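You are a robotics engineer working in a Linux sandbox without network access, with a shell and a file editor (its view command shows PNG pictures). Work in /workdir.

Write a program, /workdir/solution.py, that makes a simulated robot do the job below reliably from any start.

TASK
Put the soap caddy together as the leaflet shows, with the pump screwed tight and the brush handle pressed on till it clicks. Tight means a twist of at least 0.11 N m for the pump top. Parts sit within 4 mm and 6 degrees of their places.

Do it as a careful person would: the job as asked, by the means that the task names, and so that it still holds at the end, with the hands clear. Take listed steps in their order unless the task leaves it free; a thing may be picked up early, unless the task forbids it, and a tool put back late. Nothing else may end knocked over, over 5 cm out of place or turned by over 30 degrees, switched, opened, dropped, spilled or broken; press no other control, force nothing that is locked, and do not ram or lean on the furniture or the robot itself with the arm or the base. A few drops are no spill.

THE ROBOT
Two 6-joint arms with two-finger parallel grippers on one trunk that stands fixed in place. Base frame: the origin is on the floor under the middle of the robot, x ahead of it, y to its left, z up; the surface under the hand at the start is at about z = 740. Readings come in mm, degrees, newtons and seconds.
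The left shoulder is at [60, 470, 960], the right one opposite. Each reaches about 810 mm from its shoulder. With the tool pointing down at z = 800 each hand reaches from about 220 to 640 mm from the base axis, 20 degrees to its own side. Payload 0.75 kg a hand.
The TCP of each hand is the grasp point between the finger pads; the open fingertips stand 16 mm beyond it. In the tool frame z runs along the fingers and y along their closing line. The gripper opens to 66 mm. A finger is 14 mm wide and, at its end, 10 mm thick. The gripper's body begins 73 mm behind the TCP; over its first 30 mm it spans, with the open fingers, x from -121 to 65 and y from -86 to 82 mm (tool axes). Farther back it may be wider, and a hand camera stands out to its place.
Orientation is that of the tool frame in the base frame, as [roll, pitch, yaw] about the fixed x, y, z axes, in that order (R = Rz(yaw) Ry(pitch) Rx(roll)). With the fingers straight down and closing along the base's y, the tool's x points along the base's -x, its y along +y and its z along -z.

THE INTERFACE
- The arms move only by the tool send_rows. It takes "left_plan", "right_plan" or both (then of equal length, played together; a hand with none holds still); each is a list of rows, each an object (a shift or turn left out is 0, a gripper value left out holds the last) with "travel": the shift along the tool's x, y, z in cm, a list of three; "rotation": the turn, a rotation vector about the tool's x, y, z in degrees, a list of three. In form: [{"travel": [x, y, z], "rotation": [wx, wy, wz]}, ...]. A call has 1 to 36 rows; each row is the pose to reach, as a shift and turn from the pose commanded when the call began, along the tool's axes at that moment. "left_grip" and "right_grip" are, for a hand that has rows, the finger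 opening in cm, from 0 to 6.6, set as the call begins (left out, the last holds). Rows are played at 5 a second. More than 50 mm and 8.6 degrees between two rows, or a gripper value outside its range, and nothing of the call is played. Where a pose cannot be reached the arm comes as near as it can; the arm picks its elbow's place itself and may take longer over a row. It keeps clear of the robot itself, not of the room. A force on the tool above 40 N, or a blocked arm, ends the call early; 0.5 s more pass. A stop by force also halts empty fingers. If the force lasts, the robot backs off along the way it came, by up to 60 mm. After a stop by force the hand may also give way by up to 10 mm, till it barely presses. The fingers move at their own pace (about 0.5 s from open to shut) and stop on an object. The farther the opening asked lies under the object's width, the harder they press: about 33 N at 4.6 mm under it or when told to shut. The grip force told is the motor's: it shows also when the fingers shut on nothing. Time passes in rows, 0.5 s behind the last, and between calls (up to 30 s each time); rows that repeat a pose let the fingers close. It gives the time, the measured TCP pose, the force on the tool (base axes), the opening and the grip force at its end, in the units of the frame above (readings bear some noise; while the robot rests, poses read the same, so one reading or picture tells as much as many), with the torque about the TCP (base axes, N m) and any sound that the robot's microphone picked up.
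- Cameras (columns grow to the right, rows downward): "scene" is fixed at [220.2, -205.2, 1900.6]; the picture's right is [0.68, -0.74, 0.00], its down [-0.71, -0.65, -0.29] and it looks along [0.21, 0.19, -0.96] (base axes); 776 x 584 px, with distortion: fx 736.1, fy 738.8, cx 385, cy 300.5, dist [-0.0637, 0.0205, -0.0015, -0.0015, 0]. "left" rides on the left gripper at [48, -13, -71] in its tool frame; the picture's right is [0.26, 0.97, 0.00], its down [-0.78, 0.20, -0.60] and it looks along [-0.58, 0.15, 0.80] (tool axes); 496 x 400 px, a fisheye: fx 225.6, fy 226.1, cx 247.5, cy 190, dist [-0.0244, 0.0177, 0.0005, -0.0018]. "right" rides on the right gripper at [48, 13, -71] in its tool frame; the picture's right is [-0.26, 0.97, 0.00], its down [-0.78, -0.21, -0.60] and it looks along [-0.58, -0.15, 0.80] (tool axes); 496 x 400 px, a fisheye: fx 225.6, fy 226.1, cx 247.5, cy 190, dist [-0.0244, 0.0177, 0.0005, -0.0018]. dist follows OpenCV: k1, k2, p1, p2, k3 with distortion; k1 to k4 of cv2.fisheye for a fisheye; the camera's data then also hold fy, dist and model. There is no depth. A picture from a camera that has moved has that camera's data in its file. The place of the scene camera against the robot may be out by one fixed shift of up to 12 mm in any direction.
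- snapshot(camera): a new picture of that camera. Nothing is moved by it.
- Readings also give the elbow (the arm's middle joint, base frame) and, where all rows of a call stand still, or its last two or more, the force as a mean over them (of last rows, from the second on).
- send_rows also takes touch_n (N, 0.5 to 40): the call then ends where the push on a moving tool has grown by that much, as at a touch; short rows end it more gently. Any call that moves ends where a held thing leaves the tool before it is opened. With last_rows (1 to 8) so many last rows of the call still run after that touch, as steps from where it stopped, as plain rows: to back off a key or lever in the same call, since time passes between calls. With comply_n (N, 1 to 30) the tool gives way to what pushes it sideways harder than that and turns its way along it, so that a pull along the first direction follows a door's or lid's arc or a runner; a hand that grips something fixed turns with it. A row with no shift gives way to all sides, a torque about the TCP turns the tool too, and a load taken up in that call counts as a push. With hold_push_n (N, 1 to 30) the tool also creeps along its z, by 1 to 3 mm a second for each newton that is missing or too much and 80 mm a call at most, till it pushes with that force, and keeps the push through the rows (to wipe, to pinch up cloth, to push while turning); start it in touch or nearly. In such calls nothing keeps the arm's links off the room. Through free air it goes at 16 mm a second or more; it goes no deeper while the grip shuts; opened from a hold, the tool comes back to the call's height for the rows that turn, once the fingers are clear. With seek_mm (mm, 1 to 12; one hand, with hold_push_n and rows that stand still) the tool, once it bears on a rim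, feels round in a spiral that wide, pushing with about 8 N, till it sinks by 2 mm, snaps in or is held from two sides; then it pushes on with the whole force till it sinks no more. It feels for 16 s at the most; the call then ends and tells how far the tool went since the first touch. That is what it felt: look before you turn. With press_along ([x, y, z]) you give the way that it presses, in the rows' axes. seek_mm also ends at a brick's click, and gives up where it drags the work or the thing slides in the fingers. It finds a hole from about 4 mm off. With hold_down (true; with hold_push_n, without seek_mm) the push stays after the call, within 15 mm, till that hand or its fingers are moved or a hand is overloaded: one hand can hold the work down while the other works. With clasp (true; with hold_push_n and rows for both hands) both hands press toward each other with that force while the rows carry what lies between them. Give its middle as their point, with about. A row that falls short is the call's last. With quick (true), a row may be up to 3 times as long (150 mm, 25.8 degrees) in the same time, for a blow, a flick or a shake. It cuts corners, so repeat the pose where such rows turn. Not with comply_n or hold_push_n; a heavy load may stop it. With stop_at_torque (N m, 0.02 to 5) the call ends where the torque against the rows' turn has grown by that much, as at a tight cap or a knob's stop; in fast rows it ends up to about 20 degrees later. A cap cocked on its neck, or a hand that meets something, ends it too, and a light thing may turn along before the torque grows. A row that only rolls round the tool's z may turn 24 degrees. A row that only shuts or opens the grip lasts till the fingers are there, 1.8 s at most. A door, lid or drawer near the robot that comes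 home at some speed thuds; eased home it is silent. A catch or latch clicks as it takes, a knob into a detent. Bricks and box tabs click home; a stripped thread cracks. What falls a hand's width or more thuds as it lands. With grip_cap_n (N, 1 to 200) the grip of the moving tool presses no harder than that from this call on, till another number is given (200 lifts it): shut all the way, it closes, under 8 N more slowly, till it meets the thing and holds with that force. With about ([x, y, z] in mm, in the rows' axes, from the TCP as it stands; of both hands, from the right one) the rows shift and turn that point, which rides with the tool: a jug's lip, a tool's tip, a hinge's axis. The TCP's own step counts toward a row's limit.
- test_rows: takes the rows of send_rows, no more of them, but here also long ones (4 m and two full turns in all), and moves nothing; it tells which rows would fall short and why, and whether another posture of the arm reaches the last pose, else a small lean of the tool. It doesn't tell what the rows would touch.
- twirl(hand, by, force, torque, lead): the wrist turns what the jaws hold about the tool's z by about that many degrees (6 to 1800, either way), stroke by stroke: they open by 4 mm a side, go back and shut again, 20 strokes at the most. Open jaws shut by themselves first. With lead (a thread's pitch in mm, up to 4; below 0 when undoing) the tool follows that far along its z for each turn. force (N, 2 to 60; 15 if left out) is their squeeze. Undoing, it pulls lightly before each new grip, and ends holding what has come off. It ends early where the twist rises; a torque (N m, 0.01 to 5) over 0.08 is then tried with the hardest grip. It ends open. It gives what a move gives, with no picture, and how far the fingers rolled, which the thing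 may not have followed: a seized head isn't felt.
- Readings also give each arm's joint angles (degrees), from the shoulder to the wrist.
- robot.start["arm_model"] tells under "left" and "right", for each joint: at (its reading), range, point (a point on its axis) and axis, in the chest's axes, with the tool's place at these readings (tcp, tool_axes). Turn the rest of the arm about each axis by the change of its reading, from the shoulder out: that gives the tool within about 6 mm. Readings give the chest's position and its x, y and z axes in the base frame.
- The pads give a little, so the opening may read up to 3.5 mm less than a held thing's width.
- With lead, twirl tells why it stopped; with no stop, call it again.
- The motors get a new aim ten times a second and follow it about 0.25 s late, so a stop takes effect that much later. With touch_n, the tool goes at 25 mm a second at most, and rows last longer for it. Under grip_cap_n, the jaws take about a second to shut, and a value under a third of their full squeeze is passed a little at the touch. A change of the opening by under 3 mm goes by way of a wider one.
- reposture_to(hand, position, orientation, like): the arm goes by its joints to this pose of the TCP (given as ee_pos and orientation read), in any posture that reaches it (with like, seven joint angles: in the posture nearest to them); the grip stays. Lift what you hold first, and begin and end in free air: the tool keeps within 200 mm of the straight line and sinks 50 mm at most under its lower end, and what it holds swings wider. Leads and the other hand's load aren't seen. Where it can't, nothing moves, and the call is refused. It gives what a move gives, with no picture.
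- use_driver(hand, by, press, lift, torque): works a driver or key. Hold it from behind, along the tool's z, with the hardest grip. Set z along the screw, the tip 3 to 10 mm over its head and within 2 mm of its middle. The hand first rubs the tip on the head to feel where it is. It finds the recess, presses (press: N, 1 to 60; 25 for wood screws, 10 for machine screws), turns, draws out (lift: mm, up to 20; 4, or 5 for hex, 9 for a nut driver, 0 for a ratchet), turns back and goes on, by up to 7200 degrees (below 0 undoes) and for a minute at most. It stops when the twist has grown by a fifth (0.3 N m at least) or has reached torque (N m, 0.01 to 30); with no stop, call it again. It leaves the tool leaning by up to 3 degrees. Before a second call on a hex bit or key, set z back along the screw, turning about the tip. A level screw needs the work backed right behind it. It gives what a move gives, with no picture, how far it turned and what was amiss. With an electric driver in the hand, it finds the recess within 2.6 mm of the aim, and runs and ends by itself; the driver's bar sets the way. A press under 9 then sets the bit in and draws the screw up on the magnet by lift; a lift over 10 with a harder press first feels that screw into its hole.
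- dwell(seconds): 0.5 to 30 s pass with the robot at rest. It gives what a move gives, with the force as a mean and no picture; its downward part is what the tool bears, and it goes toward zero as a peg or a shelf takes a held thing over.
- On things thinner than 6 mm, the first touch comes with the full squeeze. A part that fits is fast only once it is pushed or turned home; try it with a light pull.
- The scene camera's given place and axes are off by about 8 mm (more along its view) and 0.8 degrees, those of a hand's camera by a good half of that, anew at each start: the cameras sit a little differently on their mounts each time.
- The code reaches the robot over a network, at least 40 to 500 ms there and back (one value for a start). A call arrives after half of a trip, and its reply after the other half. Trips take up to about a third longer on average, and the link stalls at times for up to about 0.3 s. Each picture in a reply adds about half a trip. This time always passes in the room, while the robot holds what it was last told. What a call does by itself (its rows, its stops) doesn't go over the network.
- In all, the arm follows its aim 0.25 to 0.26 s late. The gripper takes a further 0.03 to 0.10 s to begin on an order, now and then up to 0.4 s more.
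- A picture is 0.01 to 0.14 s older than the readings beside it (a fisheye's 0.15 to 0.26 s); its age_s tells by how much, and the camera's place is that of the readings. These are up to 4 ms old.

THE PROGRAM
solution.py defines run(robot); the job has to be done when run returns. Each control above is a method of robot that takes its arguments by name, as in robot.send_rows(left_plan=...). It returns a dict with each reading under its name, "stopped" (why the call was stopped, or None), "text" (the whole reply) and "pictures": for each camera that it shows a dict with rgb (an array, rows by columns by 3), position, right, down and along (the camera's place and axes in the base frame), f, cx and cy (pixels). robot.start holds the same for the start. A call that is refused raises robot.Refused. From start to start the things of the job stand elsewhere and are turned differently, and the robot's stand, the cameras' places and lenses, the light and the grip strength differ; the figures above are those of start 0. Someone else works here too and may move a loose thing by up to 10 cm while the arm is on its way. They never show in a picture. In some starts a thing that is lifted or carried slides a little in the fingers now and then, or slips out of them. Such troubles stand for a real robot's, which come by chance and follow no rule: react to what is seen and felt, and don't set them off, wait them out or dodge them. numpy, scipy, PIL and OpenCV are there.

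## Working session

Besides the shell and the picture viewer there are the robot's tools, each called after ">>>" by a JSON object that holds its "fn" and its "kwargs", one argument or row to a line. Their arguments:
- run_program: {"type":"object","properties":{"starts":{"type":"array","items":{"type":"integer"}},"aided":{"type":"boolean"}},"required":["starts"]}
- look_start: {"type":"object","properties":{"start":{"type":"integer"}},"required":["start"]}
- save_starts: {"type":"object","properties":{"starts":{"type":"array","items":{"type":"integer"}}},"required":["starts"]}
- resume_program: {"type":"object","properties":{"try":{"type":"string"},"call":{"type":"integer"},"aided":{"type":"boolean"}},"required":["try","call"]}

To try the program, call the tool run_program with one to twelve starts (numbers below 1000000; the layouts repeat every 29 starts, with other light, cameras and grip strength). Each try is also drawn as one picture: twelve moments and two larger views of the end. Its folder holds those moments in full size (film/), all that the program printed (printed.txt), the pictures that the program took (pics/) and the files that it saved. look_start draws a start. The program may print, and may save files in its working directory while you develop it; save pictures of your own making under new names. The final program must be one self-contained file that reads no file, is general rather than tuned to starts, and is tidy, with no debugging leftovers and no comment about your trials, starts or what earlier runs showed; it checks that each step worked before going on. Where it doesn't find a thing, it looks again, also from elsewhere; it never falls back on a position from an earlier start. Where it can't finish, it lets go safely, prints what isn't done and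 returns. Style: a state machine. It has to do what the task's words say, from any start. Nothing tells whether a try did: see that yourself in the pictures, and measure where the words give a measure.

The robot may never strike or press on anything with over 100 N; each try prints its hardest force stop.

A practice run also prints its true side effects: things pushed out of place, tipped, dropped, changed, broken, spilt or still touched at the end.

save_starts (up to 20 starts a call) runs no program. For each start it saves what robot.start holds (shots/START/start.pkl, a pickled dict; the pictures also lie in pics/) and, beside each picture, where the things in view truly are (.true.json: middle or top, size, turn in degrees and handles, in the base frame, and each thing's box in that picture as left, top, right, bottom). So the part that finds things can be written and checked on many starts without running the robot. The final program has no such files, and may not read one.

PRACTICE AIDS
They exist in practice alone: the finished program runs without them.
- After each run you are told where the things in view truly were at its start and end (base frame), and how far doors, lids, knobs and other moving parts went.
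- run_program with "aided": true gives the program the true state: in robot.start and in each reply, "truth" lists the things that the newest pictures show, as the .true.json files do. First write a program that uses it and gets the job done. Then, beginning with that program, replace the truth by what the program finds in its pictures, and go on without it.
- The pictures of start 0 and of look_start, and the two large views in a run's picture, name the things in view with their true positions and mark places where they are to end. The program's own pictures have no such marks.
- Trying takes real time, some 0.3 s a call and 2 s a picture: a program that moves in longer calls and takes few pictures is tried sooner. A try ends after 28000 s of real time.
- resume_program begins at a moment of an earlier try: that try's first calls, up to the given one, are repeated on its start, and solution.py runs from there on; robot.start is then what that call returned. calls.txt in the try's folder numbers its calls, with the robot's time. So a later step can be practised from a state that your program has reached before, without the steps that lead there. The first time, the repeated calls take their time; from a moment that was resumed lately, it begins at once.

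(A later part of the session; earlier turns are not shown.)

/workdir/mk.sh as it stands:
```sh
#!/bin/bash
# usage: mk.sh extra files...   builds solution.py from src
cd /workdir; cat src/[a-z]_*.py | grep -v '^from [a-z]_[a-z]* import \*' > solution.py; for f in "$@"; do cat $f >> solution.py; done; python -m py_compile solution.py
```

```bash
cd /workdir && cat src/f_plan.py
```

```text
from e_world import *
# ---------------------------------------------------------------- grips and places

FINGERTIP = np.array([3.5, 0.0, 16.5])
WIDE = 66.0
X, Y = I3[0], I3[1]


class Grip(NamedTuple):
    tool: np.ndarray  # the tool's pose in the part's frame
    width: float
    opening: float  # with which the fingers come and go
    cost: float


def pinches(point, closing, toward, width, depth, leans, cost=0.0, berth=12.0):
    """Grips on a point, depth behind the fingertips: from the given direction, leaning about the closing line."""
    grips = []
    for lean in leans:
        z = from_vector(closing * lean) @ toward
        R = np.column_stack([np.cross(closing, z), closing, z])
        grips.append(Grip(pose(point - R @ (FINGERTIP - depth * UP), R), width, min(WIDE, width + berth), cost))
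    return grips


def round_grips(height, width, depth, leans, cost=0.0, berth=12.0):
    """Grips from all sides on something that is round about the part's z."""
    return [g for a in range(0, 360, 15) for g in pinches(height * UP, rot_z(a) @ Y, -UP, width, depth, leans, cost, berth)]


def spread(limit, step):
    return np.arange(-limit, limit + 1, step)


GRIPS = {
    "grid": [g for u in SIDES for x in (0, -8, 8, -14, 14, -35, 35, -60, 60, -85, 85) for lean in spread(48, 8)
             for g in pinches(np.array([x, 0, 4.2 + 0.06 * abs(lean)]), u * Y, -UP, 57.8, 3, [lean], abs(x) / 30)],
    "frame": [g for u in SIDES for x in (0, -25, 25, -55, 55, -80, 80) for skew, z, depth in ((0, 42, 12), (-9, 50, 6), (9, 50, 6))
              for g in pinches(np.array([x, 0, z]), u * rot_x(skew) @ Y, rot_x(skew) @ -UP, 57.8, depth, spread(56, 8),
                               (x / 40) ** 2 + abs(skew) / 4)],
    "partition 1": [g for u in SIDES for y in (0, -12, 12) for skew in (0, -7, 7) for z, cost in ((52, 0), (62, 0.7))
                    for g in pinches(np.array([0, y, z]), u * rot_y(skew) @ X, rot_y(skew) @ -UP, 5, 8, spread(70, 10),
                                     cost + abs(y) / 20 + abs(skew) / 3, 14)]
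                   + [g for u in SIDES for skew in (0, -7, 7)
                      for g in pinches(68.5 * UP, u * rot_x(skew) @ Y, rot_x(skew) @ -UP, 51, 4.5, spread(70, 10), 3 + abs(skew) / 4)],
    "bottle": round_grips(73, 48.6, 8, spread(60, 10)) + round_grips(103, 21.6, 6, spread(60, 10), 1.0, 16),
    "head": round_grips(36.5, 9.2, 5, spread(25, 5), 0.0, 10),
    "handle": round_grips(42, 39.6, 12, spread(60, 10)) + round_grips(43, 39.6, 7, spread(60, 10), 0.7),
    "pump": round_grips(66, 29.5, 10, spread(110, 10)),
    "rail": [g for x in (0, -20, 20, -40, 40) for a in range(0, 360, 10) for skew in (0, -20, 20, -35, 35)
             for g in pinches(np.array([x, 0, RAIL_BAR]), rot_x(a) @ Y, rot_x(a) @ -UP, 18, 7, [skew], abs(x) / 40 + abs(skew) / 30)],
}
GRIPS["partition 2"] = GRIPS["partition 1"]


class Place(NamedTuple):
    holder: object  # the part that takes it, or None for the table
    seat: np.ndarray  # its pose there
    entry: float  # how far over the seat it first meets its guides
    turns: tuple  # the turns about its own z that make no difference


ROUND, TWO_WAYS = tuple(range(0, 360, 15)), (0, 180)
PLACES = {"grid": Place("dish", pose((0, CELL_Y, DISH_FLOOR)), 17, TWO_WAYS),
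          "frame": Place("dish", pose((0, CELL_Y, DISH_FLOOR + 8)), 9, TWO_WAYS),
          "partition 1": Place("frame", pose((-SLOT_X, 0, 0)), 60, TWO_WAYS),
          "partition 2": Place("frame", pose((SLOT_X, 0, 0)), 60, TWO_WAYS),
          "bottle": Place("frame", pose((-CELL_X, 0, 0)), 74, ROUND),
          "pump": Place("bottle", pose((0, 0, 50)), 60, ROUND),
          "head": Place("frame", pose((CELL_X, 0, 0)), 60, ROUND),
          "handle": Place("head", pose((0, 0, 30.1)), 12, ROUND),
          "rail": Place("dish", pose((0, SOCKET_Y, DISH_FLOOR)), 26, TWO_WAYS)}


# ---------------------------------------------------------------- planning

def block(low, high, berth):
    s = Shape(berth)
    s.box(GROUND, low, high, 0)
    s.points = s.done().corners
    return s, I4


FURNITURE = [block((150, -900, 600), (1200, 900, TABLE), 0), block((-300, -700, 600), (178, 700, 835), 10)]
SIDE_BENCH = block((150, 0, TABLE), (1200, 600, TABLE + 90), 0)[0]
PARK = {hand: inverse(hand, pose((300, SHOULDER[hand][1], 980), DOWN)) for hand in HANDS}
STANDOFF, RISE, HOVER = 55.0, 35.0, 14.0


def other(hand):
    return HANDS[hand == "left"]


def clearance(moving, fixed, limit):
    """The least gap between two lists of things, less their berths, and limit at the most."""
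    centres = np.array([apply(M, shape.middle) for shape, M in fixed])
    sizes = np.array([shape.radius + shape.berth for shape, _ in fixed])
    for shape, M in moving:
        for i in np.flatnonzero(norm(centres - apply(M, shape.middle)) < sizes + shape.radius + shape.berth + limit):
            thing, D = fixed[i][0], inv(fixed[i][1]) @ M
            berth = shape.berth + thing.berth
            if (np.abs(apply(D, shape.middle) - thing.middle) < thing.high - thing.middle + shape.radius + berth + limit).all():
                limit = thing.gap(apply(D, shape.points), limit + berth) - berth
                limit = shape.gap(apply(inv(D), thing.points), limit + berth) - berth
    return limit


def strain(q):
    """How ill a posture suits fine work: stretched out, near a joint's end or with a straight wrist. Infinite if it is none."""
    if q is None or (q < JOINT_MIN).any() or (q > JOINT_MAX).any():
        return np.inf
    ends = np.maximum(0, 1 - np.minimum(q - JOINT_MIN, JOINT_MAX - q) / [10, 10, 25, 10, 10, 15])
    return 3 * ends @ ends + 4 * max(0, 1 - abs(q[4]) / 25) ** 2 + (q[3] / 90) ** 2 + 0.3 * (q[5] / 160) ** 2


def sunk(name, grip):
    """How far a part reaches in between the fingers, near enough to be touched by them."""
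    x, y, z = (apply(inv(grip.tool), SHAPES[name].points) - FINGERTIP).T
    return -z[(np.abs(x) < 9 - 0.3 * z) & (np.abs(y) > grip.width / 2 - 8) & (np.abs(y) < grip.opening / 2 + 12)].min(initial=-5)


def backed(M, distance):
    return M @ pose(-distance * UP)


class Plan(NamedTuple):
    cost: float
    hand: str
    grip: Grip
    turn: float  # by which the part goes into its place
    place: Place


class Planner:
    """Chooses grips, ways and viewpoints that the arms reach and that keep clear of everything."""

    def __init__(self, world):
        self.world = world

    def obstacles(self, without=()):
        """The parts that no hand holds, the furniture, and the benches to both sides with whatever may stand on them."""
        world = self.world
        held = [n for hand in HANDS for n in world.riders(hand)]
        ys = np.concatenate([[-330, 330], *(apply(M, shape.corners)[:, 1] for shape, M in world.parts(["leaflet"]))])
        benches = [(SIDE_BENCH, pose((0, y, 0))) for y in (ys.max() + 60, ys.min() - 660)]
        return world.parts([*without, *held]) + FURNITURE + benches

    def load(self, hand):
        """The parts in a hand, with their poses in the tool's frame."""
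        back = inv(self.world.where(hand))
        return [(SHAPES[n], back @ self.world.where(n)) for n in self.world.riders(hand)]

    def moving(self, hand, q, opening=None):
        things = arm_things(hand, q, self.world.opening[hand] if opening is None else opening)
        return things[:3] + [(shape, things[0][1] @ M) for shape, M in self.load(hand)]

    def goal(self, place):
        return (I4 if place.holder is None else self.world.where(place.holder)) @ place.seat

    # -- grips

    @staticmethod
    def reach_cost(hand, M, lift):
        """The cost of the postures that grip at M, come and go there, and rise from there."""
        cost = 0.5 * (1 + M[2, 2]) + strain(inverse(hand, M)) if M[2, 2] < 0.2 else np.inf
        if cost < np.inf and strain(inverse(hand, backed(M, STANDOFF))) < np.inf:
            return cost + 0.3 * strain(inverse(hand, shifted(M, lift * UP)))
        return np.inf

    @staticmethod
    def room_cost(hand, M, grip, lift, part, obstacles):
        """The cost of how near those postures come to things."""
        least = 10
        for N, lifted in ((M, False), (backed(M, 15), False), (backed(M, STANDOFF), False),
                          (shifted(M, lift / 2 * UP), True), (shifted(M, lift * UP), True)):
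            things = arm_things(hand, inverse(hand, N), grip.width if lifted else grip.opening)[:3]
            things[0] = things[0][0], shifted(N, 3 * UP)  # the fingertips may touch what the part stands on
            least = clearance(things, obstacles, least)
            if not lifted:
                least = clearance([(finger_shape(grip.opening), N), things[1]], [part], least - 2) + 2
            if least < 1:
                return np.inf
        return 4 / least

    def costing(self, name):
        """Two functions that give the reach cost and the room cost of a grip on a part at a pose."""
        obstacles, memo = self.obstacles([name] + self.world.riders(name)), {}

        def cost(room, hand, M, grip, lift):
            tool = M @ grip.tool
            key = room, hand, lift, grip.width, (np.round(tool[:3] * [50, 50, 50, 1]) + 0.0).tobytes()
            if key not in memo:
                memo[key] = self.room_cost(hand, tool, grip, lift, (SHAPES[name], M), obstacles) if room else self.reach_cost(hand, tool, lift)
            return memo[key]

        return functools.partial(cost, False), functools.partial(cost, True)

    def direct(self, name, place):
        """The cheapest way to take a part to a place in one grip, or None."""
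        reach, room = self.costing(name)
        M, drop, plans = self.world.where(name), place.entry + HOVER, []
        ends = [(self.goal(place) @ pose(R=rot_z(turn)), turn) for turn in place.turns]
        for hand, grip in itertools.product(HANDS, GRIPS[name]):
            first = grip.cost + reach(hand, M, grip, RISE)
            if first < np.inf:
                plans += [(first + reach(hand, end, grip, drop), hand, grip, end, turn) for end, turn in ends]
        best = Plan(np.inf, None, None, 0, place)
        for cost, hand, grip, end, turn in sorted(plans, key=lambda p: p[0]):
            if cost + 0.8 >= best.cost:
                break
            cost += room(hand, M, grip, RISE)
            if cost < best.cost:
                cost += room(hand, end, grip, drop)
            if cost < best.cost:
                best = Plan(cost, hand, grip, turn, place)
        return best if best.hand else None

    def detour(self, name, place, area):
        """The first leg of a way by a free spot on the table within area (two corners), at the cost of both legs; or None."""
        world, shape = self.world, SHAPES[name]
        reach, room = self.costing(name)
        rest = max(RESTS[name][0], key=lambda r: r[2, :3] @ world.where(name)[2, :3])
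        grips = [g for g in GRIPS[name] if (rest @ g.tool)[2, 2] < -0.5
                 and clearance([(finger_shape(g.opening), shifted(rest @ g.tool, (400, 0, TABLE + 3)))], FURNITURE, 1) >= 1]

        def usable(poses, lift):
            found = []
            for hand in HANDS:
                options = [min(((g.cost + reach(hand, M, g, lift), g, M) for M in poses), key=lambda o: o[0]) for g in grips]
                options = ((c + room(hand, M, g, lift), hand, g) for c, g, M in sorted(options, key=lambda o: o[0]) if c < np.inf)
                found += itertools.islice((o for o in options if o[0] < np.inf), 20)
            return found

        takes = usable([world.where(name)], RISE)
        gives = usable([self.goal(place) @ pose(R=rot_z(turn)) for turn in place.turns], place.entry + HOVER)
        others, seats = self.obstacles([name])[:-4], []
        for _ in range(4000 if takes and gives else 0):
            seat = resting(name, rest, world.random.uniform(*area), world.random.uniform(0, 360))
            corners = apply(seat, shape.corners)[:, :2]
            if len(seats) < 400 and (corners > area[0]).all() and (corners < area[1]).all() and clearance([(shape, seat)], others, 25) >= 25:
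                legs = [sorted(((c + reach(hand, seat, g, RISE), hand, g) for c, hand, g in leg), key=lambda o: o[0]) for leg in (takes, gives)]
                seats.append((legs[0][0][0] + legs[1][0][0], seat, legs))
        self.note = takes, gives, seats  # DEV
        best = Plan(np.inf, None, None, 0, None)
        for cost, seat, legs in sorted(seats, key=lambda s: s[0])[:25]:
            if cost + 0.8 < best.cost:
                first, second = (min(((c + room(hand, seat, g, RISE), hand, g) for c, hand, g in leg[:8] if c < np.inf),
                                     key=lambda o: o[0]) for leg in legs)
                if first[0] + second[0] < best.cost:
                    best = Plan(first[0] + second[0], *first[1:], 0, Place(None, seat, 0, (0,)))
        return best if best.hand else None

    # -- ways

    def raised(self, hand, q, height):
        """A posture with the tool that much higher, drawn in if it has to be."""
        M = shifted(forward(hand, q), height * UP)
        inward = unit((SHOULDER[hand] - backed(M, HAND)[:3, 3]) * [1, 1, 0])
        for pull in range(0, 200, 10):
            lifted = inverse(hand, shifted(M, pull * inward), q)
            if lifted is not None and lifted[2] > min(q[2], 30) and (lifted[3:] > JOINT_MIN[3:]).all() and (lifted[3:] < JOINT_MAX[3:]).all():
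                return lifted
        return q

    def route(self, hand, end, opening=None):
        """Postures that lead an arm to the posture end, well clear of things; None if there are none."""
        start = self.world.joints(hand)
        fixed = self.obstacles() + self.moving(other(hand), self.world.joints(other(hand))) + self.world.arm(other(hand))[3:]
        load, opening = self.load(hand), self.world.opening[hand] if opening is None else opening

        def gap(q, limit):
            things = arm_things(hand, q, opening)
            return clearance(things[:3] + [(shape, things[0][1] @ M) for shape, M in load], fixed, limit)

        def length(a, b):
            return np.abs(b - a) @ [9, 9, 7, 3, 4, 2.5]

        ends = [(start, gap(start, 20)), (end, gap(end, 20))]

        @functools.lru_cache(maxsize=None)
        def free(a, b, margin):
            a, b, done = np.array(a), np.array(b), 0.0
            while done < length(a, b):
                q = a + (b - a) * done / length(a, b)
                need = min(margin, *(g - 1.5 + 0.05 * length(q, e) for e, g in ends))
                room = gap(q, need + 45) - need
                if room < 0:
                    return False
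                done += max(room, 10)
            return True

        heights = (0, 30, 70, 120, 180)
        outs, ins = ([self.raised(hand, q, h) for h in heights] for q in (start, end))
        ways = [[start, a, b, end] for a in outs for b in ins]
        ways += [[start, a, c, b, end] for a in outs for b in ins for c in (self.raised(hand, (a + b) / 2, 90), PARK[hand])]
        ways.sort(key=lambda way: sum(length(a, b) + 40 * (length(a, b) > 1) for a, b in zip(way, way[1:])))
        for margin, way in itertools.product((20, 8), ways):
            if all(free(tuple(a), tuple(b), margin) for a, b in zip(way, way[1:])):
                return [b for a, b in zip(way, way[1:]) if length(a, b) > 1] or [end]
        return None

    # -- viewpoints

    def viewpoint(self, hand, subjects, point, keep_off=(), shun=()):
        """The posture from which a hand's camera tells most about how the subjects (shapes with poses) lie at a point.

        keep_off are things to come, which it leaves room for and looks past; shun are postures not to take again.
        """
        world = self.world
        fixed = self.obstacles()
        sight = unit(np.array([-0.36, 0, 0.93]))
        options = []
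        for azimuth, slope, distance, roll in itertools.product(range(0, 360, 30), (20, 35, 55), (160, 210, 270, 340), range(0, 360, 90)):
            R = rot_z(azimuth) @ rot_y(90 + slope) @ rot_z(roll) @ aligning(sight, UP)
            M = pose(point - R @ (distance * sight + world.mount(hand)[:3, 3]), R)
            q = inverse(hand, M)
            if strain(q) < 4 and all(np.abs(q - s).max() > 25 for s in shun):
                options.append((q, M))
        hiding = fixed[:-4] + list(keep_off[:3]) + list(subjects)
        scored = []
        for q, M in options:
            eye = M @ world.mount(hand)
            doubt = sum(np.linalg.inv(self.information(eye, hiding + [(finger_shape(WIDE), M)], *s, point)) for s in subjects)
            weights = np.array([1, 1, 0.5, 1, 1, 1])
            scored.append((np.log(np.diag(doubt) @ weights) + 0.15 * strain(q) + 0.002 * np.abs(q - world.joints(hand)).max(), q))
        for _, q in sorted(scored, key=lambda s: s[0]):
            things = arm_things(hand, q, WIDE)[:3]
            if clearance(things, fixed, 15) >= 15 and clearance(things, keep_off, 10) >= 10:
                return q
        return None

    @staticmethod
    def information(eye, things, shape, M, point):
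        """What the edges of a shape that are in sight tell about its shift at a point and its turn."""
        points, stretches, _ = shape.samples(apply(inv(M), eye[:3, 3]))
        step = len(points) // 60 + 1
        points, stretches = apply(M, points[::step]), stretches[::step] @ M[:3, :3].T * step
        far, rays = norm(points - eye[:3, 3]), unit(points - eye[:3, 3])
        local = rays @ eye[:3, :3]
        seen = (local[:, 2] > 0.55) & (np.abs(local[:, 1]) < 0.7) & (cast_all(things, eye[:3, 3], rays)[0] > far - 1.5)
        across = np.cross(stretches, rays)[seen]
        rates = np.c_[unit(across), np.radians(np.cross(points[seen] - point, unit(across)))]
        return (rates.T * norm(across) * (150 / far[seen]) ** 3) @ rates / 10 + np.eye(6) / 4
```

```bash
cd /workdir && cat src/g_arm.py src/h_job.py
```

```text
from f_plan import *
# ---------------------------------------------------------------- moving and looking

STIFFNESS = np.array([3.0, 3.0, 3.0, 0.3, 0.6, 0.2])  # of the joints, N m a degree
RUN_UP = np.array([0.5, 0.6, 0.7, 0.7, 0.7, 0.7])


class Trouble(Exception):
    """Something didn't go as planned."""


def tool_read(reading, hand):
    return pose(reading[f"{hand}_ee_pos"], Rotation.from_euler("xyz", reading[f"{hand}_orientation"], degrees=True).as_matrix())


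def joints_read(reading, hand):
    """An arm's joint angles; the tool's pose tells them more finely than their own reading."""
    q = np.array(reading[f"{hand}_joint angles"])[[0, 1, 3, 4, 5, 6]] * JOINT_SIGN[hand]
    fine = inverse(hand, tool_read(reading, hand), q)
    return fine if fine is not None and np.abs(fine - q).max() < 0.3 else q


def dead_band(hand, q):
    """The middle and the half width of the range in which each joint rests off its command."""
    elbow, wrist, M = arm_links(hand, q)
    out, fore = rot_z(q[0])[:, 0], rot_z(q[0]) @ rot_y(q[1] + q[2]) @ rot_z(q[3])
    upper, lower, tool = (elbow - SHOULDER[hand]) @ out / 300, (wrist - elbow) @ out / 300, M[:3, 2] @ out
    load, weight = 0.6 * upper + 0.4 * lower + 0.1 * tool, np.cross(UP, M[:3, 2])
    middle = np.array([0, 1.55 * load, 0.38 * (lower + 0.25 * tool), 0.6 * weight @ fore[:, 2], 0.23 * weight @ fore[:, 1], 0])
    return middle, np.array([0.17, 0.1 + 0.9 * abs(load), 0.37, 0.2, 0.2, 0.16])


class Friction:
    """Learns by how much an arm's dead bands are shifted and widened, from where its joints come to rest."""

    def __init__(self, hand):
        self.hand = hand
        self.x, self.P = np.r_[np.zeros(6), np.ones(6)], np.diag([0.3] * 6 + [0.2] * 6) ** 2

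    def band(self, q):
        middle, half = dead_band(self.hand, q)
        return middle + self.x[:6], half * self.x[6:]

    def drift(self, sigma):
        self.P[:6, :6] += np.diag(sigma * np.array([0.6, 1, 1, 1, 1, 1])) ** 2

    def learn(self, q, command, way):
        """Takes in a posture that the joints slid into, each in its way (0 for one that didn't)."""
        middle, half = self.band(q)
        slid = way != 0
        H = np.c_[np.eye(6), -np.diag(way * dead_band(self.hand, q)[1])][slid]
        scatter = np.linalg.pinv(jacobian(self.hand, q, forward(self.hand, q)[:3, 3]), 0.01) * ([0.35] * 3 + [0.12] * 3)
        spread = H @ self.P @ H.T + (scatter @ scatter.T + 0.06**2 * np.eye(6))[np.ix_(slid, slid)]
        miss = (q - command - middle + way * half)[slid]
        if slid.any() and np.abs(miss).max() < 1.5:
            gain = self.P @ H.T @ np.linalg.inv(spread)
            self.x, self.P = self.x + gain @ miss, self.P - gain @ H @ self.P


def eased(points, hand, pace):
    """Rows along a path of joint angles: at most pace mm a row, starting and ending gently."""
    points = np.vstack([np.linspace(a, b, 2 + int(np.abs(b - a).max() / 3)) for a, b in zip(points, points[1:])])
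    poses = [forward(hand, q) for q in points]
    steps = [between(a, b) for a, b in zip(poses, poses[1:])]
    length = np.r_[0, np.cumsum([max(norm(d[:3]), 4.2 * norm(d[3:]), 3.5 * np.abs(b - a).max(), 1e-6)
                                 for d, a, b in zip(steps, points, points[1:])])]
    marks = [0.0]
    while marks[-1] < length[-1] - 0.01:
        left = length[-1] - marks[-1]
        marks.append(marks[-1] + min(pace, 6 + marks[-1], 1.0 + 0.5 * left, left))
    return np.column_stack([np.interp(marks[1:] or marks, length, c) for c in points.T])


class Rig:
    """Moves the arms to true poses, leading each joint by its friction, and feeds what is read and seen to the estimate."""

    def __init__(self, robot):
        self.robot, self.world = robot, World(robot.start["pictures"]["scene"])
        self.planner = Planner(self.world)
        self.friction = {hand: Friction(hand) for hand in HANDS}
        self.take(robot.start)
        self.command = {hand: self.world.q[hand] - dead_band(hand, self.world.q[hand])[0] for hand in HANDS}

    def take(self, reading):
        self.reading = reading
        for hand in HANDS:
            self.world.read(hand, joints_read(reading, hand), reading[f"{hand}_gripper_width"])

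    def force(self, hand):
        return np.array(self.reading.get(f"{hand}_mean force", self.reading[f"{hand}_wrist_force"]), float)

    def send(self, hand, commands, **options):
        """Plays rows of commanded joint angles."""
        rows = []
        for a, b in zip([self.command[hand], *commands], commands):
            d = between(forward(hand, a), forward(hand, b))
            rows += list(np.linspace(a, b, 2 + int(max(norm(d[:3]) / 48, norm(d[3:]) / 8.3)))[1:])
        for first in range(0, len(rows), 36):
            back = inv(forward(hand, self.command[hand]))
            steps = [back @ forward(hand, q) for q in rows[first:first + 36]]
            plan = [{"travel": (D[:3, 3] / 10).tolist(), "rotation": to_vector(D[:3, :3]).tolist()} for D in steps]
            self.take(self.robot.send_rows(**{f"{hand}_plan": plan}, **options))
            self.command[hand] = rows[first:first + 36][-1]
            if self.reading["stopped"]:
                self.command[hand] = self.world.q[hand]
                self.friction[hand].drift(0.5)
                raise Trouble(f"the {hand} arm stopped: {self.reading['stopped']}")

    def play(self, hand, postures, touching=False, **options):
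        """Goes through postures (true joint angles), one a row. A joint that has hardly to move is left to stick."""
        friction, start = self.friction[hand], self.world.q[hand]
        at, way, run, commands = start.copy(), np.zeros(6), np.zeros(6), []
        for q in postures - self.world.joint_error(hand):
            step = q - at
            onward = step * way > 0
            going = onward | (np.abs(step) > 0.12)
            run[going] = (onward * run + np.abs(step))[going]
            way[going], at[going] = np.sign(step)[going], q[going]
            middle, half = friction.band(q)
            commands.append(at - middle + way * half)
        self.send(hand, commands, **options)
        friction.drift(np.clip(0.01 * np.abs(at - start).max(), 0.02, 0.25))
        self.note = self.world.q[hand] - at, way * (run > 0.4)  # DEV
        if not touching:
            friction.learn(self.world.q[hand], commands[-1], way * (run > 0.4))

    def posture(self, hand, M):
        q = inverse(hand, M, self.world.joints(hand))
        if q is None:
            raise Trouble(f"the {hand} arm doesn't reach")
        return q

    def line(self, hand, M, pace=12, **options):
        """Moves the tool straight to a pose."""
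        start = self.world.where(hand)
        d = between(start, M)
        way = [self.posture(hand, start @ nudge(f * d)) for f in np.linspace(0, 1, 2 + int(norm(d[:3]) / 12))]
        self.play(hand, eased(way, hand, pace), **options)

    def arrive(self, hand, M, point, along, within, tries=3):
        """Brings the tool to a pose from which it will go along a direction, till a point (in its frame) is within so many mm.

        A joint at rest jumps when it breaks free, so all of them take a short run-up, as much along that direction as may be.
        """
        q = self.posture(hand, M)
        J = jacobian(hand, q, apply(M, point))
        sideways = I3 - np.outer(along, along)
        ahead = np.linalg.pinv(J, 0.01) @ np.r_[6 * along, 0, 0, 0]
        runs = [np.where(np.abs(ahead) > 0.2, np.sign(ahead), signs) * np.maximum(np.abs(ahead), RUN_UP)
                for signs in itertools.product(SIDES, repeat=6)]
        run = min(runs, key=lambda r: norm(sideways @ J[:3] @ r) - 0.5 * along @ J[:3] @ r)
        for _ in range(tries):
            now = self.world.where(hand)
            miss = apply(now, point) - apply(M, point)
            if norm(sideways @ miss) < within and abs(miss @ along) < 1 + within and norm(between(now, M)[3:]) < 0.3 + 0.2 * within:
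                return
            start = eased([self.world.joints(hand), q - run], hand, 10)
            self.play(hand, np.r_[start[:max(1, len(start) - 3)], [q - f * run for f in (1, 1, 0.6, 0.3, 0.13, 0.04, 0)]])
            print("    arrive", apply(self.world.where(hand), point) - apply(M, point), self.note[0] * 10)  # DEV

    def travel(self, hand, q, opening=None):
        """Takes an arm to a posture by a clear way; the other arm makes room if it has to."""
        way = self.planner.route(hand, q, opening)
        if way is None and np.abs(self.world.joints(other(hand)) - PARK[other(hand)]).max() > 5 and not self.world.riders(other(hand)):
            self.travel(other(hand), PARK[other(hand)])
            way = self.planner.route(hand, q, opening)
        if way is None:
            raise Trouble(f"the {hand} arm has no clear way")
        self.play(hand, eased([self.world.joints(hand), *way], hand, 30), **({} if opening is None else {f"{hand}_grip": opening / 10}))

    def relax(self, hand):
        """Lets an arm stop pushing."""
        self.play(hand, np.array([self.world.joints(hand)]), touching=True)

    def fingers(self, hand, opening, **options):
        self.send(hand, [self.command[hand]], **{f"{hand}_grip": float(opening) / 10}, **options)
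        return self.world.opening[hand]

    def views(self, *cameras):
        pictures = [self.robot.snapshot(camera=camera)["pictures"][camera] for camera in cameras]
        return [self.world.view(camera, cam) for camera, cam in zip(cameras, pictures)]

    def look(self, cameras, *first):
        """Takes pictures and refines the estimate with them. Gives the parts that were seen."""
        return {name for view in self.views(*cameras) for name in self.world.look(view, first)}
from g_arm import *
# ---------------------------------------------------------------- the job

TABLE_SPOTS = [np.array([x, y]) for x in (330, 510, 690) for y in (-340, -170, 0, 170, 340)]
LEAFLET_SPOTS = [np.array([x, y]) for x in (700, 840) for y in (-80, 180)]


class Job:
    """The state machine. Each state is a method that gives the next state, or None at the end."""

    def __init__(self, robot):
        self.rig = Rig(robot)
        self.world, self.planner = self.rig.world, self.rig.planner
        self.todo = list(PLACES)
        self.name = self.plan = self.area = None

    def run(self, state):
        while state:
            state = state()

    # -- helpers

    @property
    def hand(self):
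        return self.plan.hand

    def grip_pose(self):
        """Where the tool is to grip the part."""
        return self.world.where(self.name) @ self.plan.grip.tool

    def goal(self):
        """Where the part is to end, turned as near as may be to how it is held."""
        goal = self.planner.goal(self.plan.place)
        if self.plan.place.turns == ROUND:
            return goal @ pose(R=rot_z(heading(goal[:3, :3].T @ self.world.where(self.name)[:3, 0])))
        return goal

    def over_seat(self, height, goal=None):
        """The tool's pose that holds the part so high over its seat."""
        return shifted(self.goal() if goal is None else goal, height * UP) @ inv(self.world.where(self.name)) @ self.world.where(self.hand)

    def miss(self):
        """How the part lies against its seat: shift and turn."""
        return between(self.goal(), self.world.where(self.name))

    def sense(self):
        return self.name in self.rig.look((self.hand, other(self.hand)), self.plan.place.holder, self.name)

    # -- states

    def survey(self):
        rig, world = self.rig, self.world
        for hand in HANDS:
            rig.play(hand, eased([world.joints(hand), PARK[hand]], hand, 30), **{f"{hand}_grip": WIDE / 10})
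        view, = rig.views("scene")
        for name in RESTS:
            if not (world.find(view, name, LEAFLET_SPOTS, 140) if name == "leaflet" else world.find(view, name, TABLE_SPOTS, 95)):
                print("not found", name)  # DEV
        corners = np.vstack([apply(M, shape.corners)[:, :2] for shape, M in world.parts(["leaflet"])])
        self.area = corners.min(0), corners.max(0)
        return self.calibrate

    def calibrate(self):
        """Shows each hand's camera the table from a few sides, which tells how its arm's readings are off."""
        rig, world = self.rig, self.world
        for hand, side in zip(HANDS, (1, -1)):
            for i, (x, y, z, yaw, lean) in enumerate(((400, 190, 960, -35, 0), (420, 90, 930, 25, -20), (400, 170, 920, -90, 15))):
                M = pose((x, side * y, z), rot_z(side * yaw) @ rot_y(lean) @ DOWN)
                rig.travel(hand, inverse(hand, M))
                view, = rig.views(hand)
                if i == 0:
                    world.find_fingers(view)
                world.look(view)
            rig.travel(hand, PARK[hand])
        return self.choose

    def choose(self):
        """Plans the next move of a part."""
        if not self.todo:
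            return self.finish
        world, planner = self.world, self.planner
        self.name = name = self.todo[0]
        covering = [n for n in self.todo if n in RESTS and n != name and name in RESTS
                    and clearance([(SHAPES[name], shifted(world.where(name), 10 * UP))], [(SHAPES[n], world.where(n))], 3) < 3]
        self.plan = None
        if covering:
            self.name = name = covering[0]
        else:
            self.plan = planner.direct(name, PLACES[name])
        if name.startswith("partition") and "partition 1" in self.todo:
            world.swap("partition 1", "partition 2")
            swapped = planner.direct(name, PLACES[name])
            if swapped and (not self.plan or swapped.cost < self.plan.cost):
                self.plan = swapped
            else:
                world.swap("partition 1", "partition 2")
        if name in RESTS and (not self.plan or self.plan.cost > 7):
            detour = planner.detour(name, PLACES[name], self.area)
            if detour and (not self.plan or detour.cost < self.plan.cost + 3):
                self.plan = detour
        if not self.plan:
            raise Trouble(f"no hand reaches the {name}")
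        return self.watch

    def watch(self):
        """The free hand takes a place from which it sees the part go in."""
        plan, rig, world = self.plan, self.rig, self.world
        place, watcher = plan.place, other(self.hand)
        goal = self.planner.goal(place) @ pose(R=rot_z(plan.turn))
        poses = [shifted(M, h * UP) for M in (goal @ plan.grip.tool,) for h in (place.entry + 4, 0, place.entry + HOVER)]
        poses += [backed(self.grip_pose(), d) for d in (0, STANDOFF)] + [backed(poses[0], STANDOFF)]
        keep_off = [t for M in poses for t in arm_things(self.hand, inverse(self.hand, M), plan.grip.opening)[:3]]
        keep_off += [(SHAPES[self.name], shifted(goal, h * UP)) for h in (place.entry + HOVER, place.entry + 50)]
        q = None
        if place.holder:
            subjects = [(SHAPES[self.name], shifted(goal, (place.entry + 4) * UP)), (SHAPES[place.holder], world.where(place.holder))]
            q = self.planner.viewpoint(watcher, subjects, goal[:3, 3] + place.entry * UP, keep_off)
        rig.travel(watcher, PARK[watcher] if q is None else q, WIDE)
        if q is not None:
            rig.look([watcher], place.holder)
        return self.approach

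    def approach(self):
        rig, world, name, hand = self.rig, self.world, self.name, self.hand
        rig.travel(hand, inverse(hand, backed(self.grip_pose(), STANDOFF)), WIDE)
        world.loosen(name, [1.5, 1.5, 0.3, 0.3, 0.3, 1])
        if name not in rig.look([hand], name):
            raise Trouble(f"the {name} isn't where it was")
        rig.line(hand, backed(self.grip_pose(), sunk(name, self.plan.grip) + 8), **{f"{hand}_grip": self.plan.grip.opening / 10})
        rig.look([hand], name)
        return self.grip

    def grip(self):
        rig, world, name, hand, grip = self.rig, self.world, self.name, self.hand, self.plan.grip
        M = self.grip_pose()
        rig.arrive(hand, backed(M, sunk(name, grip) + 4), FINGERTIP, M[:3, 2], 1.0)
        over_table = apply(M, FINGERTIP)[2] - TABLE
        rig.line(hand, shifted(M, -(over_table + 3.5) * UP) if over_table < 5 else M, 6, touching=True)
        print("  at grip", between(M, world.where(hand)), "tip", apply(world.where(hand), FINGERTIP)[2], rig.force(hand))  # DEV
        width = rig.fingers(hand, 0)
        print("  width", width, "of", grip.width, between(M, world.where(hand)), rig.reading[hand + "_grip_force"])  # DEV
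        if not max(0.8, grip.width - 5) < width < grip.width + 3:
            raise Trouble(f"the fingers missed the {name}")
        off = apply(inv(M), apply(world.where(hand), FINGERTIP))[1] * M[:3, 1]
        world.put(name, shifted(world.where(name), off) @ pose(R=rot_z(-self.plan.turn)), hand, [1.5, 0.7, 1.5, 1.5, 2, 1.5])
        rig.friction[hand].drift(0.15)
        return self.lift

    def lift(self):
        rig = self.rig
        rig.line(self.hand, shifted(self.world.where(self.hand), RISE * UP), 8)
        rig.look([self.hand], self.name)
        return self.carry

    def carry(self):
        place = self.plan.place
        self.rig.travel(self.hand, inverse(self.hand, self.over_seat(place.entry + HOVER, self.planner.goal(place))))
        self.world.loosen(self.name, [2, 0.3, 3, 0.5, 2, 0.5])
        return self.insert

    def insert(self):
        """Lines the part up over its guides and lowers it; where it catches, it is lifted and lined up anew."""
        rig, world, hand, entry = self.rig, self.world, self.hand, self.plan.place.entry
        self.sense()
        print("  arrived", self.miss())  # DEV
        for attempt in range(4):
            foot = (inv(world.where(hand)) @ world.where(self.name))[:3, 3]
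            if self.plan.place.holder:
                rig.arrive(hand, self.over_seat(entry + 5), foot, -UP, 1.5, 1)
                self.sense()
                print("  hover", self.miss(), np.sqrt(np.diag(world.doubt(self.name, (0, 0, 0), self.plan.place.holder))))  # DEV
                rig.arrive(hand, self.over_seat(entry + 3), foot, -UP, 0.6, 4)
                print("  settled", self.miss())  # DEV
                rig.line(hand, self.over_seat(entry - 7), 3, touching=True)
                print("  entered", self.miss())  # DEV
                if self.miss()[2] > entry - 3:
                    continue
            rig.line(hand, self.over_seat(-4), 6, touching=True)
            print("  down", self.miss(), rig.force(hand))  # DEV
            world.loosen(self.name, [0.5, 0.3, 0.5, 0.5, 1, 0.5])
            self.sense()
            print("  seen", self.miss())  # DEV
            if self.miss()[2] < 3:
                return self.release
        raise Trouble(f"the {self.name} doesn't go in")

    def release(self):
        rig, world, name, hand = self.rig, self.world, self.name, self.hand
        rig.relax(hand)
        rig.fingers(hand, self.plan.grip.opening)
        world.put(name, world.where(name), self.plan.place.holder, [1, 1, 0.7, 1, 1, 1])
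        rig.line(hand, backed(world.where(hand), STANDOFF), 8)
        return self.check

    def check(self):
        self.sense()
        print("  placed", self.name, self.miss())  # DEV
        if self.plan.place.holder:
            self.todo.remove(self.name)
        return self.choose

    def finish(self):
        for hand in HANDS:
            self.rig.travel(hand, PARK[hand])


def run(robot):
    job = Job(robot)
    job.run(job.survey)
```

```bash
cd /workdir; cat devlib.py dv.py ov.py rd.py tp.py
```

```text
# ======== development harness
import pickle as _pickle, time as _time, os as _os, io as _io, json as _json, traceback as _tb
np.set_printoptions(precision=1,suppress=True,linewidth=200)
_NAME={'bamboo grid':'grid','brush handle':'handle','brush head':'head','caddy frame':'frame','cloth rail':'rail','drip dish':'dish','parts stand':'stand','pump top':'pump','soap bottle':'bottle','bamboo partition':'partition'}
class _P(_pickle.Pickler):
    def persistent_id(s,o):
        if isinstance(o,type) and globals().get(o.__name__) is o and o.__name__!='Rotation': return o.__name__
        if isinstance(o,Recorder): return '_robot'
class _U(_pickle.Unpickler):
    def persistent_load(s,n): return globals().get(n)
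def _dump(o): f=_io.BytesIO(); _P(f).dump(o); return f.getvalue()
def _undump(b): return _U(_io.BytesIO(b)).load()
def _light(r):
    r=dict(r); r['pictures']={c:{k:v for k,v in p.items() if k!='rgb'} for c,p in r.get('pictures',{}).items()}; return r
class Recorder:
    def __init__(s,robot):
        s._r=robot; s.start=robot.start; s.Refused=robot.Refused; s.log=[]; s.n=0; s.truth={}
    def __getattr__(s,name):
        f=getattr(s._r,name)
        def g(**k):
            s.n+=1
            try: r=f(**k)
            except s.Refused as e:
                s.log.append(dict(n=s.n,name=name,k=k,r=None,err=str(e))); raise
            s.log.append(dict(n=s.n,name=name,k=k,r=_light(r)))
            if name=='snapshot': s.rgb=r['pictures'][k['camera']]['rgb']
            return r
        return g
def _hook(job):
    look=World.look; W=job.world
    def l(self,view,first=()):
        before=_dump(self); t=_time.time(); seen=look(self,view,first); e=next(e for e in _robot.log[::-1] if e['name']=='snapshot' and e['k']['camera']==view.camera)
        e.update(before=before,after=_dump(self),first=first,notes=self.notes)
        _say(f'   look {e["n"]} {view.camera} {_time.time()-t:.1f}s '+' '.join(n.replace('partition ','p') for n in self.notes)); return seen
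    World.look=l
def _say(*a):
    with open('trace.txt','a') as f: __builtins_print(*a,file=f)
import builtins as _b
__builtins_print=_b.print
def print(*a):
    _say(*a)
    if not str(a[0]).startswith(' '): __builtins_print(*a)
def run(robot):
    global _robot
    _robot=Recorder(robot); cfg=_json.load(open('/workdir/dev.json')); t0=_time.time(); _os.makedirs('ck',exist_ok=True)
    if cfg.get('resume'):
        job,state,_robot.n=_undump(open(cfg['resume'],'rb').read()); state=cfg.get('state') or state; job.rig.take(robot.start)
    else: job,state=Job(_robot),cfg.get('state','survey')
    if cfg.get('skip'): job.todo=[n for n in job.todo if n not in cfg['skip']]
    _hook(job)
    def wrap(name):
        f=getattr(Job,name)
        def g(self):
            self.rig.reading=_light(self.rig.reading); self.planner.note=self.world.last=None
            open(f'ck/{_robot.n:03d}_{name}.pkl','wb').write(_dump((self,name,_robot.n)))
            _say(f'{_robot.n} {name} {self.name} t={self.rig.reading["time_s"]:.0f} real={_time.time()-t0:.0f}'+(f' {self.plan.hand} cost {self.plan.cost:.1f} z {self.plan.grip.tool[:3,2]} at {self.plan.grip.tool[:3,3]} to {self.plan.place.holder}' if name=='watch' else ''))
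            if [name,self.todo[0] if self.todo else None]==cfg.get('until'): return None
            return f(self)
        setattr(Job,name,g)
    for n in STATES: wrap(n)
    try: job.run(globals()[state](job) if state.startswith('exp') else getattr(job,state))
    except Exception: __builtins_print(_tb.format_exc()[-300:]); _say(_tb.format_exc())
    finally: _pickle.dump(dict(start=_light(robot.start),log=_robot.log),open('log.pkl','wb')); __builtins_print('calls',_robot.n,'real',round(_time.time()-t0))
STATES=[n for n,f in vars(Job).items() if callable(f) and f.__code__.co_argcount==1 and f.__code__.co_firstlineno>=Job.survey.__code__.co_firstlineno]
import sys,pickle,json,time
sys.path.insert(0,'/workdir/src')
from b_shape import *
np.set_printoptions(precision=2,suppress=True,linewidth=200)
NAME={'bamboo grid':'grid','brush handle':'handle','brush head':'head','caddy frame':'frame','cloth rail':'rail','drip dish':'dish','parts stand':'stand','pump top':'pump','soap bottle':'bottle','bamboo partition':'partition'}
def campose(p): return pose(p['position'],Rotation.from_matrix(np.array([p['right'],p['down'],p['along']]).T).as_matrix())
def things(s):
    seen={}
    for c in ['scene','left','right']:
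        for t in json.load(open(f'/workdir/shots/{s}/pics/000_{c}.true.json'))['things']:
            if t['name'] in NAME and 'size' in t: seen[(t['name'],tuple(t['centre']))]=t
    return list(seen.values())
def start(s): return pickle.load(open(f'/workdir/shots/{s}/start.pkl','rb'))
from h_job import *
def read_q(r,h):
    q=np.array(r[h+'_joint angles'])[[0,1,3,4,5,6]]*JOINT_SIGN[h]
    p=inverse(h,pose(r[h+'_ee_pos'],Rotation.from_euler('xyz',r[h+'_orientation'],degrees=True).as_matrix()),q)
    return p if p is not None and np.abs(p-q).max()<.5 else q
def feed(w,r):
    for h in HANDS: w.read(h,read_q(r,h),r[h+'_gripper_width'])
def overlay(w,view,names,f=2,crop=None):
    im=cv2.resize(view.cam['rgb'][...,::-1],None,fx=f,fy=f,interpolation=cv2.INTER_CUBIC)
    for n in names:
        e=w.edges(view,n,w.x,3)
        if not e.count: continue
        ok=e.support(np.zeros(6),.6).max(-1)>.25
        for u,m,k in zip((e.uv+.5)*f-.5,e.normal,ok):
            t=np.array([m[1],-m[0]])*1.5; cv2.line(im,tuple(np.round((u-t)*16).astype(int)),tuple(np.round((u+t)*16).astype(int)),(255,255,0) if k else (255,0,255),1,cv2.LINE_AA,4)
    if crop is not None: im=im[int(crop[1]*f):int(crop[3]*f),int(crop[0]*f):int(crop[2]*f)]
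    return im
def tile(ims,nc,out='v/a.png'):
    H=max(i.shape[0] for i in ims); W=max(i.shape[1] for i in ims)
    ims=[cv2.copyMakeBorder(i,0,H-i.shape[0],0,W-i.shape[1],cv2.BORDER_CONSTANT) for i in ims]
    while len(ims)%nc: ims.append(ims[0]*0)
    cv2.imwrite('/workdir/'+out,np.vstack([np.hstack(ims[i:i+nc]) for i in range(0,len(ims),nc)]))
def load(run): return pickle.load(open(f'/workdir/runs/{run}/log.pkl','rb'))
def rp(r,h): return pose(r[h+'_ee_pos'],Rotation.from_euler('xyz',r[h+'_orientation'],degrees=True).as_matrix())
SPOTS=[np.array([x,y]) for x in(330,510,690) for y in(-340,-170,0,170,340)]
def truth_err(w,truth):
    o={}
    for t in truth or []:
        n=NAME.get(t['name'])
        if n=='partition' and 'size' in t:
            c=[m for m in('partition 1','partition 2') if m in w.base]
            if c: n=min(c,key=lambda m:norm(apply(w.where(m),SHAPES[m].middle)-t['centre']))
        if n in w.base and 'size' in t: o[n]=apply(w.where(n),SHAPES[n].middle)-t['centre']
    return o
import io
class _U(pickle.Unpickler):
    def persistent_load(s,n): return globals().get(n)
def undump(b): return _U(io.BytesIO(b)).load()
def ck(run,n):
    import glob
    f=sorted(glob.glob(f'/workdir/runs/{run}/ck/{n}*'))[-1]
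    return undump(open(f,'rb').read())[0]
def picfile(run,L,n):
    import glob
    ns=[e['n'] for e in L if e['name']=='snapshot']; k=ns.index(n)-len(ns)
    return [f for f in sorted(glob.glob(f'/workdir/runs/{run}/pics/*.png')) if '/000_' not in f][k]
def viewof(run,L,n,when='after'):
    e=[e for e in L if e['n']==n][0]; c=e['k']['camera']; cam=dict(e['r']['pictures'][c]); cam['rgb']=cv2.imread(picfile(run,L,n))[...,::-1].copy()
    w=undump(e[when]); return w,w.view(c,cam)
# usage: ov.py run ncol scale n n n ... : overlays after each look
from dv import *
R=sys.argv[1]; nc=int(sys.argv[2]); f=float(sys.argv[3]); L=load(R)['log']; ims=[]
for a in sys.argv[4:]:
    when='before' if a.endswith('b') else 'after'; n=int(a.rstrip('br'))
    w,v=viewof(R,L,n,when)
    im=overlay(w,v,[] if a.endswith('r') else [m for m in w.base if m!='leaflet'],f)
    cv2.putText(im,a,(5,20),0,.7,(255,255,255),2); ims.append(im)
tile(ims,nc)
# usage: rd.py run hand from to : readings
from dv import *
R=sys.argv[1]; h=sys.argv[2]; L=load(R)['log']
np.set_printoptions(precision=1)
for e in L:
    if not int(sys.argv[3])<=e['n']<=int(sys.argv[4]) or e['r'] is None: continue
    r=e['r']
    if e['name']!='snapshot':
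        rows=e['k'].get(h+'_plan',[])
        print(e['n'],e['name'][:5],len(rows),np.r_[np.array(rows[-1]['travel'])*10,rows[-1]['rotation']] if rows else '',{k:v for k,v in e['k'].items() if 'plan' not in k} or '',r[h+'_ee_pos'],r[h+'_orientation'],'F',r[h+'_wrist_force'],'q',joints_read(r,h),r[h+'_gripper_width'],r['stopped'] or '', [l for l in r['text'].split('\n') if ':' not in l or 'sound' in l or 'heard' in l] or '')
    else:
        t={NAME[t['name']]:t['centre'] for t in r.get('truth',[]) if t['name'] in NAME and 'centre' in t}
        print(e['n'],e['k']['camera'],{k:t[k] for k in sys.argv[5:] if k in t}, {k:v for k,v in truth_err(undump(e['after']),r.get('truth')).items() if k in sys.argv[5:]} if 'after' in e else '')
from dv import *
LEAF={0:(703,81),1:(615,170),2:(696,145),3:(685,103),4:(690,150),5:(710,92),6:(743,102),7:(701,55),8:(720,100),9:(666,63),10:(709,-39),11:(687,8),12:(731,44),13:(692,-81),14:(707,-65),15:(629,-57),16:(656,3),17:(679,-13),18:(705,50),19:(684,7),20:(739,141),21:(757,-138),22:(653,82),23:(657,2),24:(641,161),25:(608,95),26:(661,94),27:(705,-2),28:(716,36)}
def world(s,rng):
    d=start(s); w=World(d['pictures']['scene'])
    for h in HANDS: w.read(h,PARK[h],66)
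    T=things(s)+(things(s+29) if s<11 else []); P=[t for t in T if NAME[t['name']]=='partition']
    w.put('leaflet',pose((*LEAF[s],740),rot_z(-90)),None,[1]*6)
    for t in T:
        n=NAME[t['name']]
        if n=='partition': continue
        M=resting(n,RESTS[n][0][rng.integers(len(RESTS[n][0]))],np.array(t['centre'][:2]),t['yaw'] if n!='pump' else rng.uniform(0,360))
        if n=='pump' and t['centre'][2]>762: M[2,3]+=8
        w.put(n,M,None,[1]*6)
    if 'stand' not in w.base:
        c=np.mean([t['centre'] for t in P],0)[:2]; R=rot_z(P[0]['yaw']); w.put('stand',pose((*(c+27.5*R[:2,0]),740),R),None,[1]*6)
    for i,sl in enumerate(STAND_SLOTS): w.put(f'partition {i+1}',w.where('stand')@sl,'stand',[1]*6)
    return w
def desc(p,w,n):
    if p is None: return 'NONE'
    M=w.where(n)@p.grip.tool
    return f'{p.hand[0]}{p.cost:.1f}/{angle_of(M[:3,2],-UP):.0f}'
if __name__=='__main__':
  for s in map(int,sys.argv[1:]):
    rng=np.random.default_rng(s); w=world(s,rng); pl=Planner(w); o=[]; t=time.time()
    c=np.vstack([apply(M,sh.corners)[:,:2] for sh,M in w.parts(['leaflet'])]); area=c.min(0),c.max(0)
    miss=[n for n in SHAPES if n not in w.base]
    if w.where('pump')[2,3]>770: keep=w.where('pump'); del w.base['pump']
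    for n,place in PLACES.items():
        if n not in w.base:
            if n=='pump': w.put(n,resting(n,RESTS[n][0][0],keep[:2,3],rng.uniform(0,360)),None,[1]*6)
            else: o.append(n+' ?'); continue
        if place.holder not in w.base: continue
        p=pl.direct(n,place); o.append(f'{n[:4]} {desc(p,w,n)}')
        if (p is None or p.cost>6) and n in RESTS:
            p=pl.detour(n,place,area); o[-1]+=' '+desc(p,w,n)
            if p: w.put(n,p.place.seat,None,[1]*6); o[-1]+=' '+desc(pl.direct(n,place),w,n)
        w.put(n,pl.goal(place),place.holder,[1]*6)
    print(s,' | '.join(o),f'{time.time()-t:.0f}s',miss or '',flush=True)
```

View /workdir/start0/pics/000_scene.png

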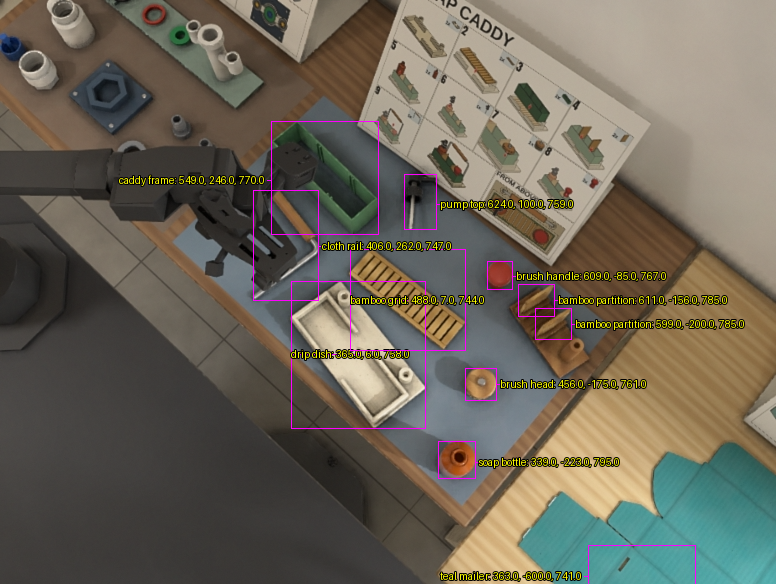

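```bash
cd /workdir && echo '{"until":["choose","pump"]}' > dev.json && ./mk.sh devlib.py
```

```text
(no output)
```

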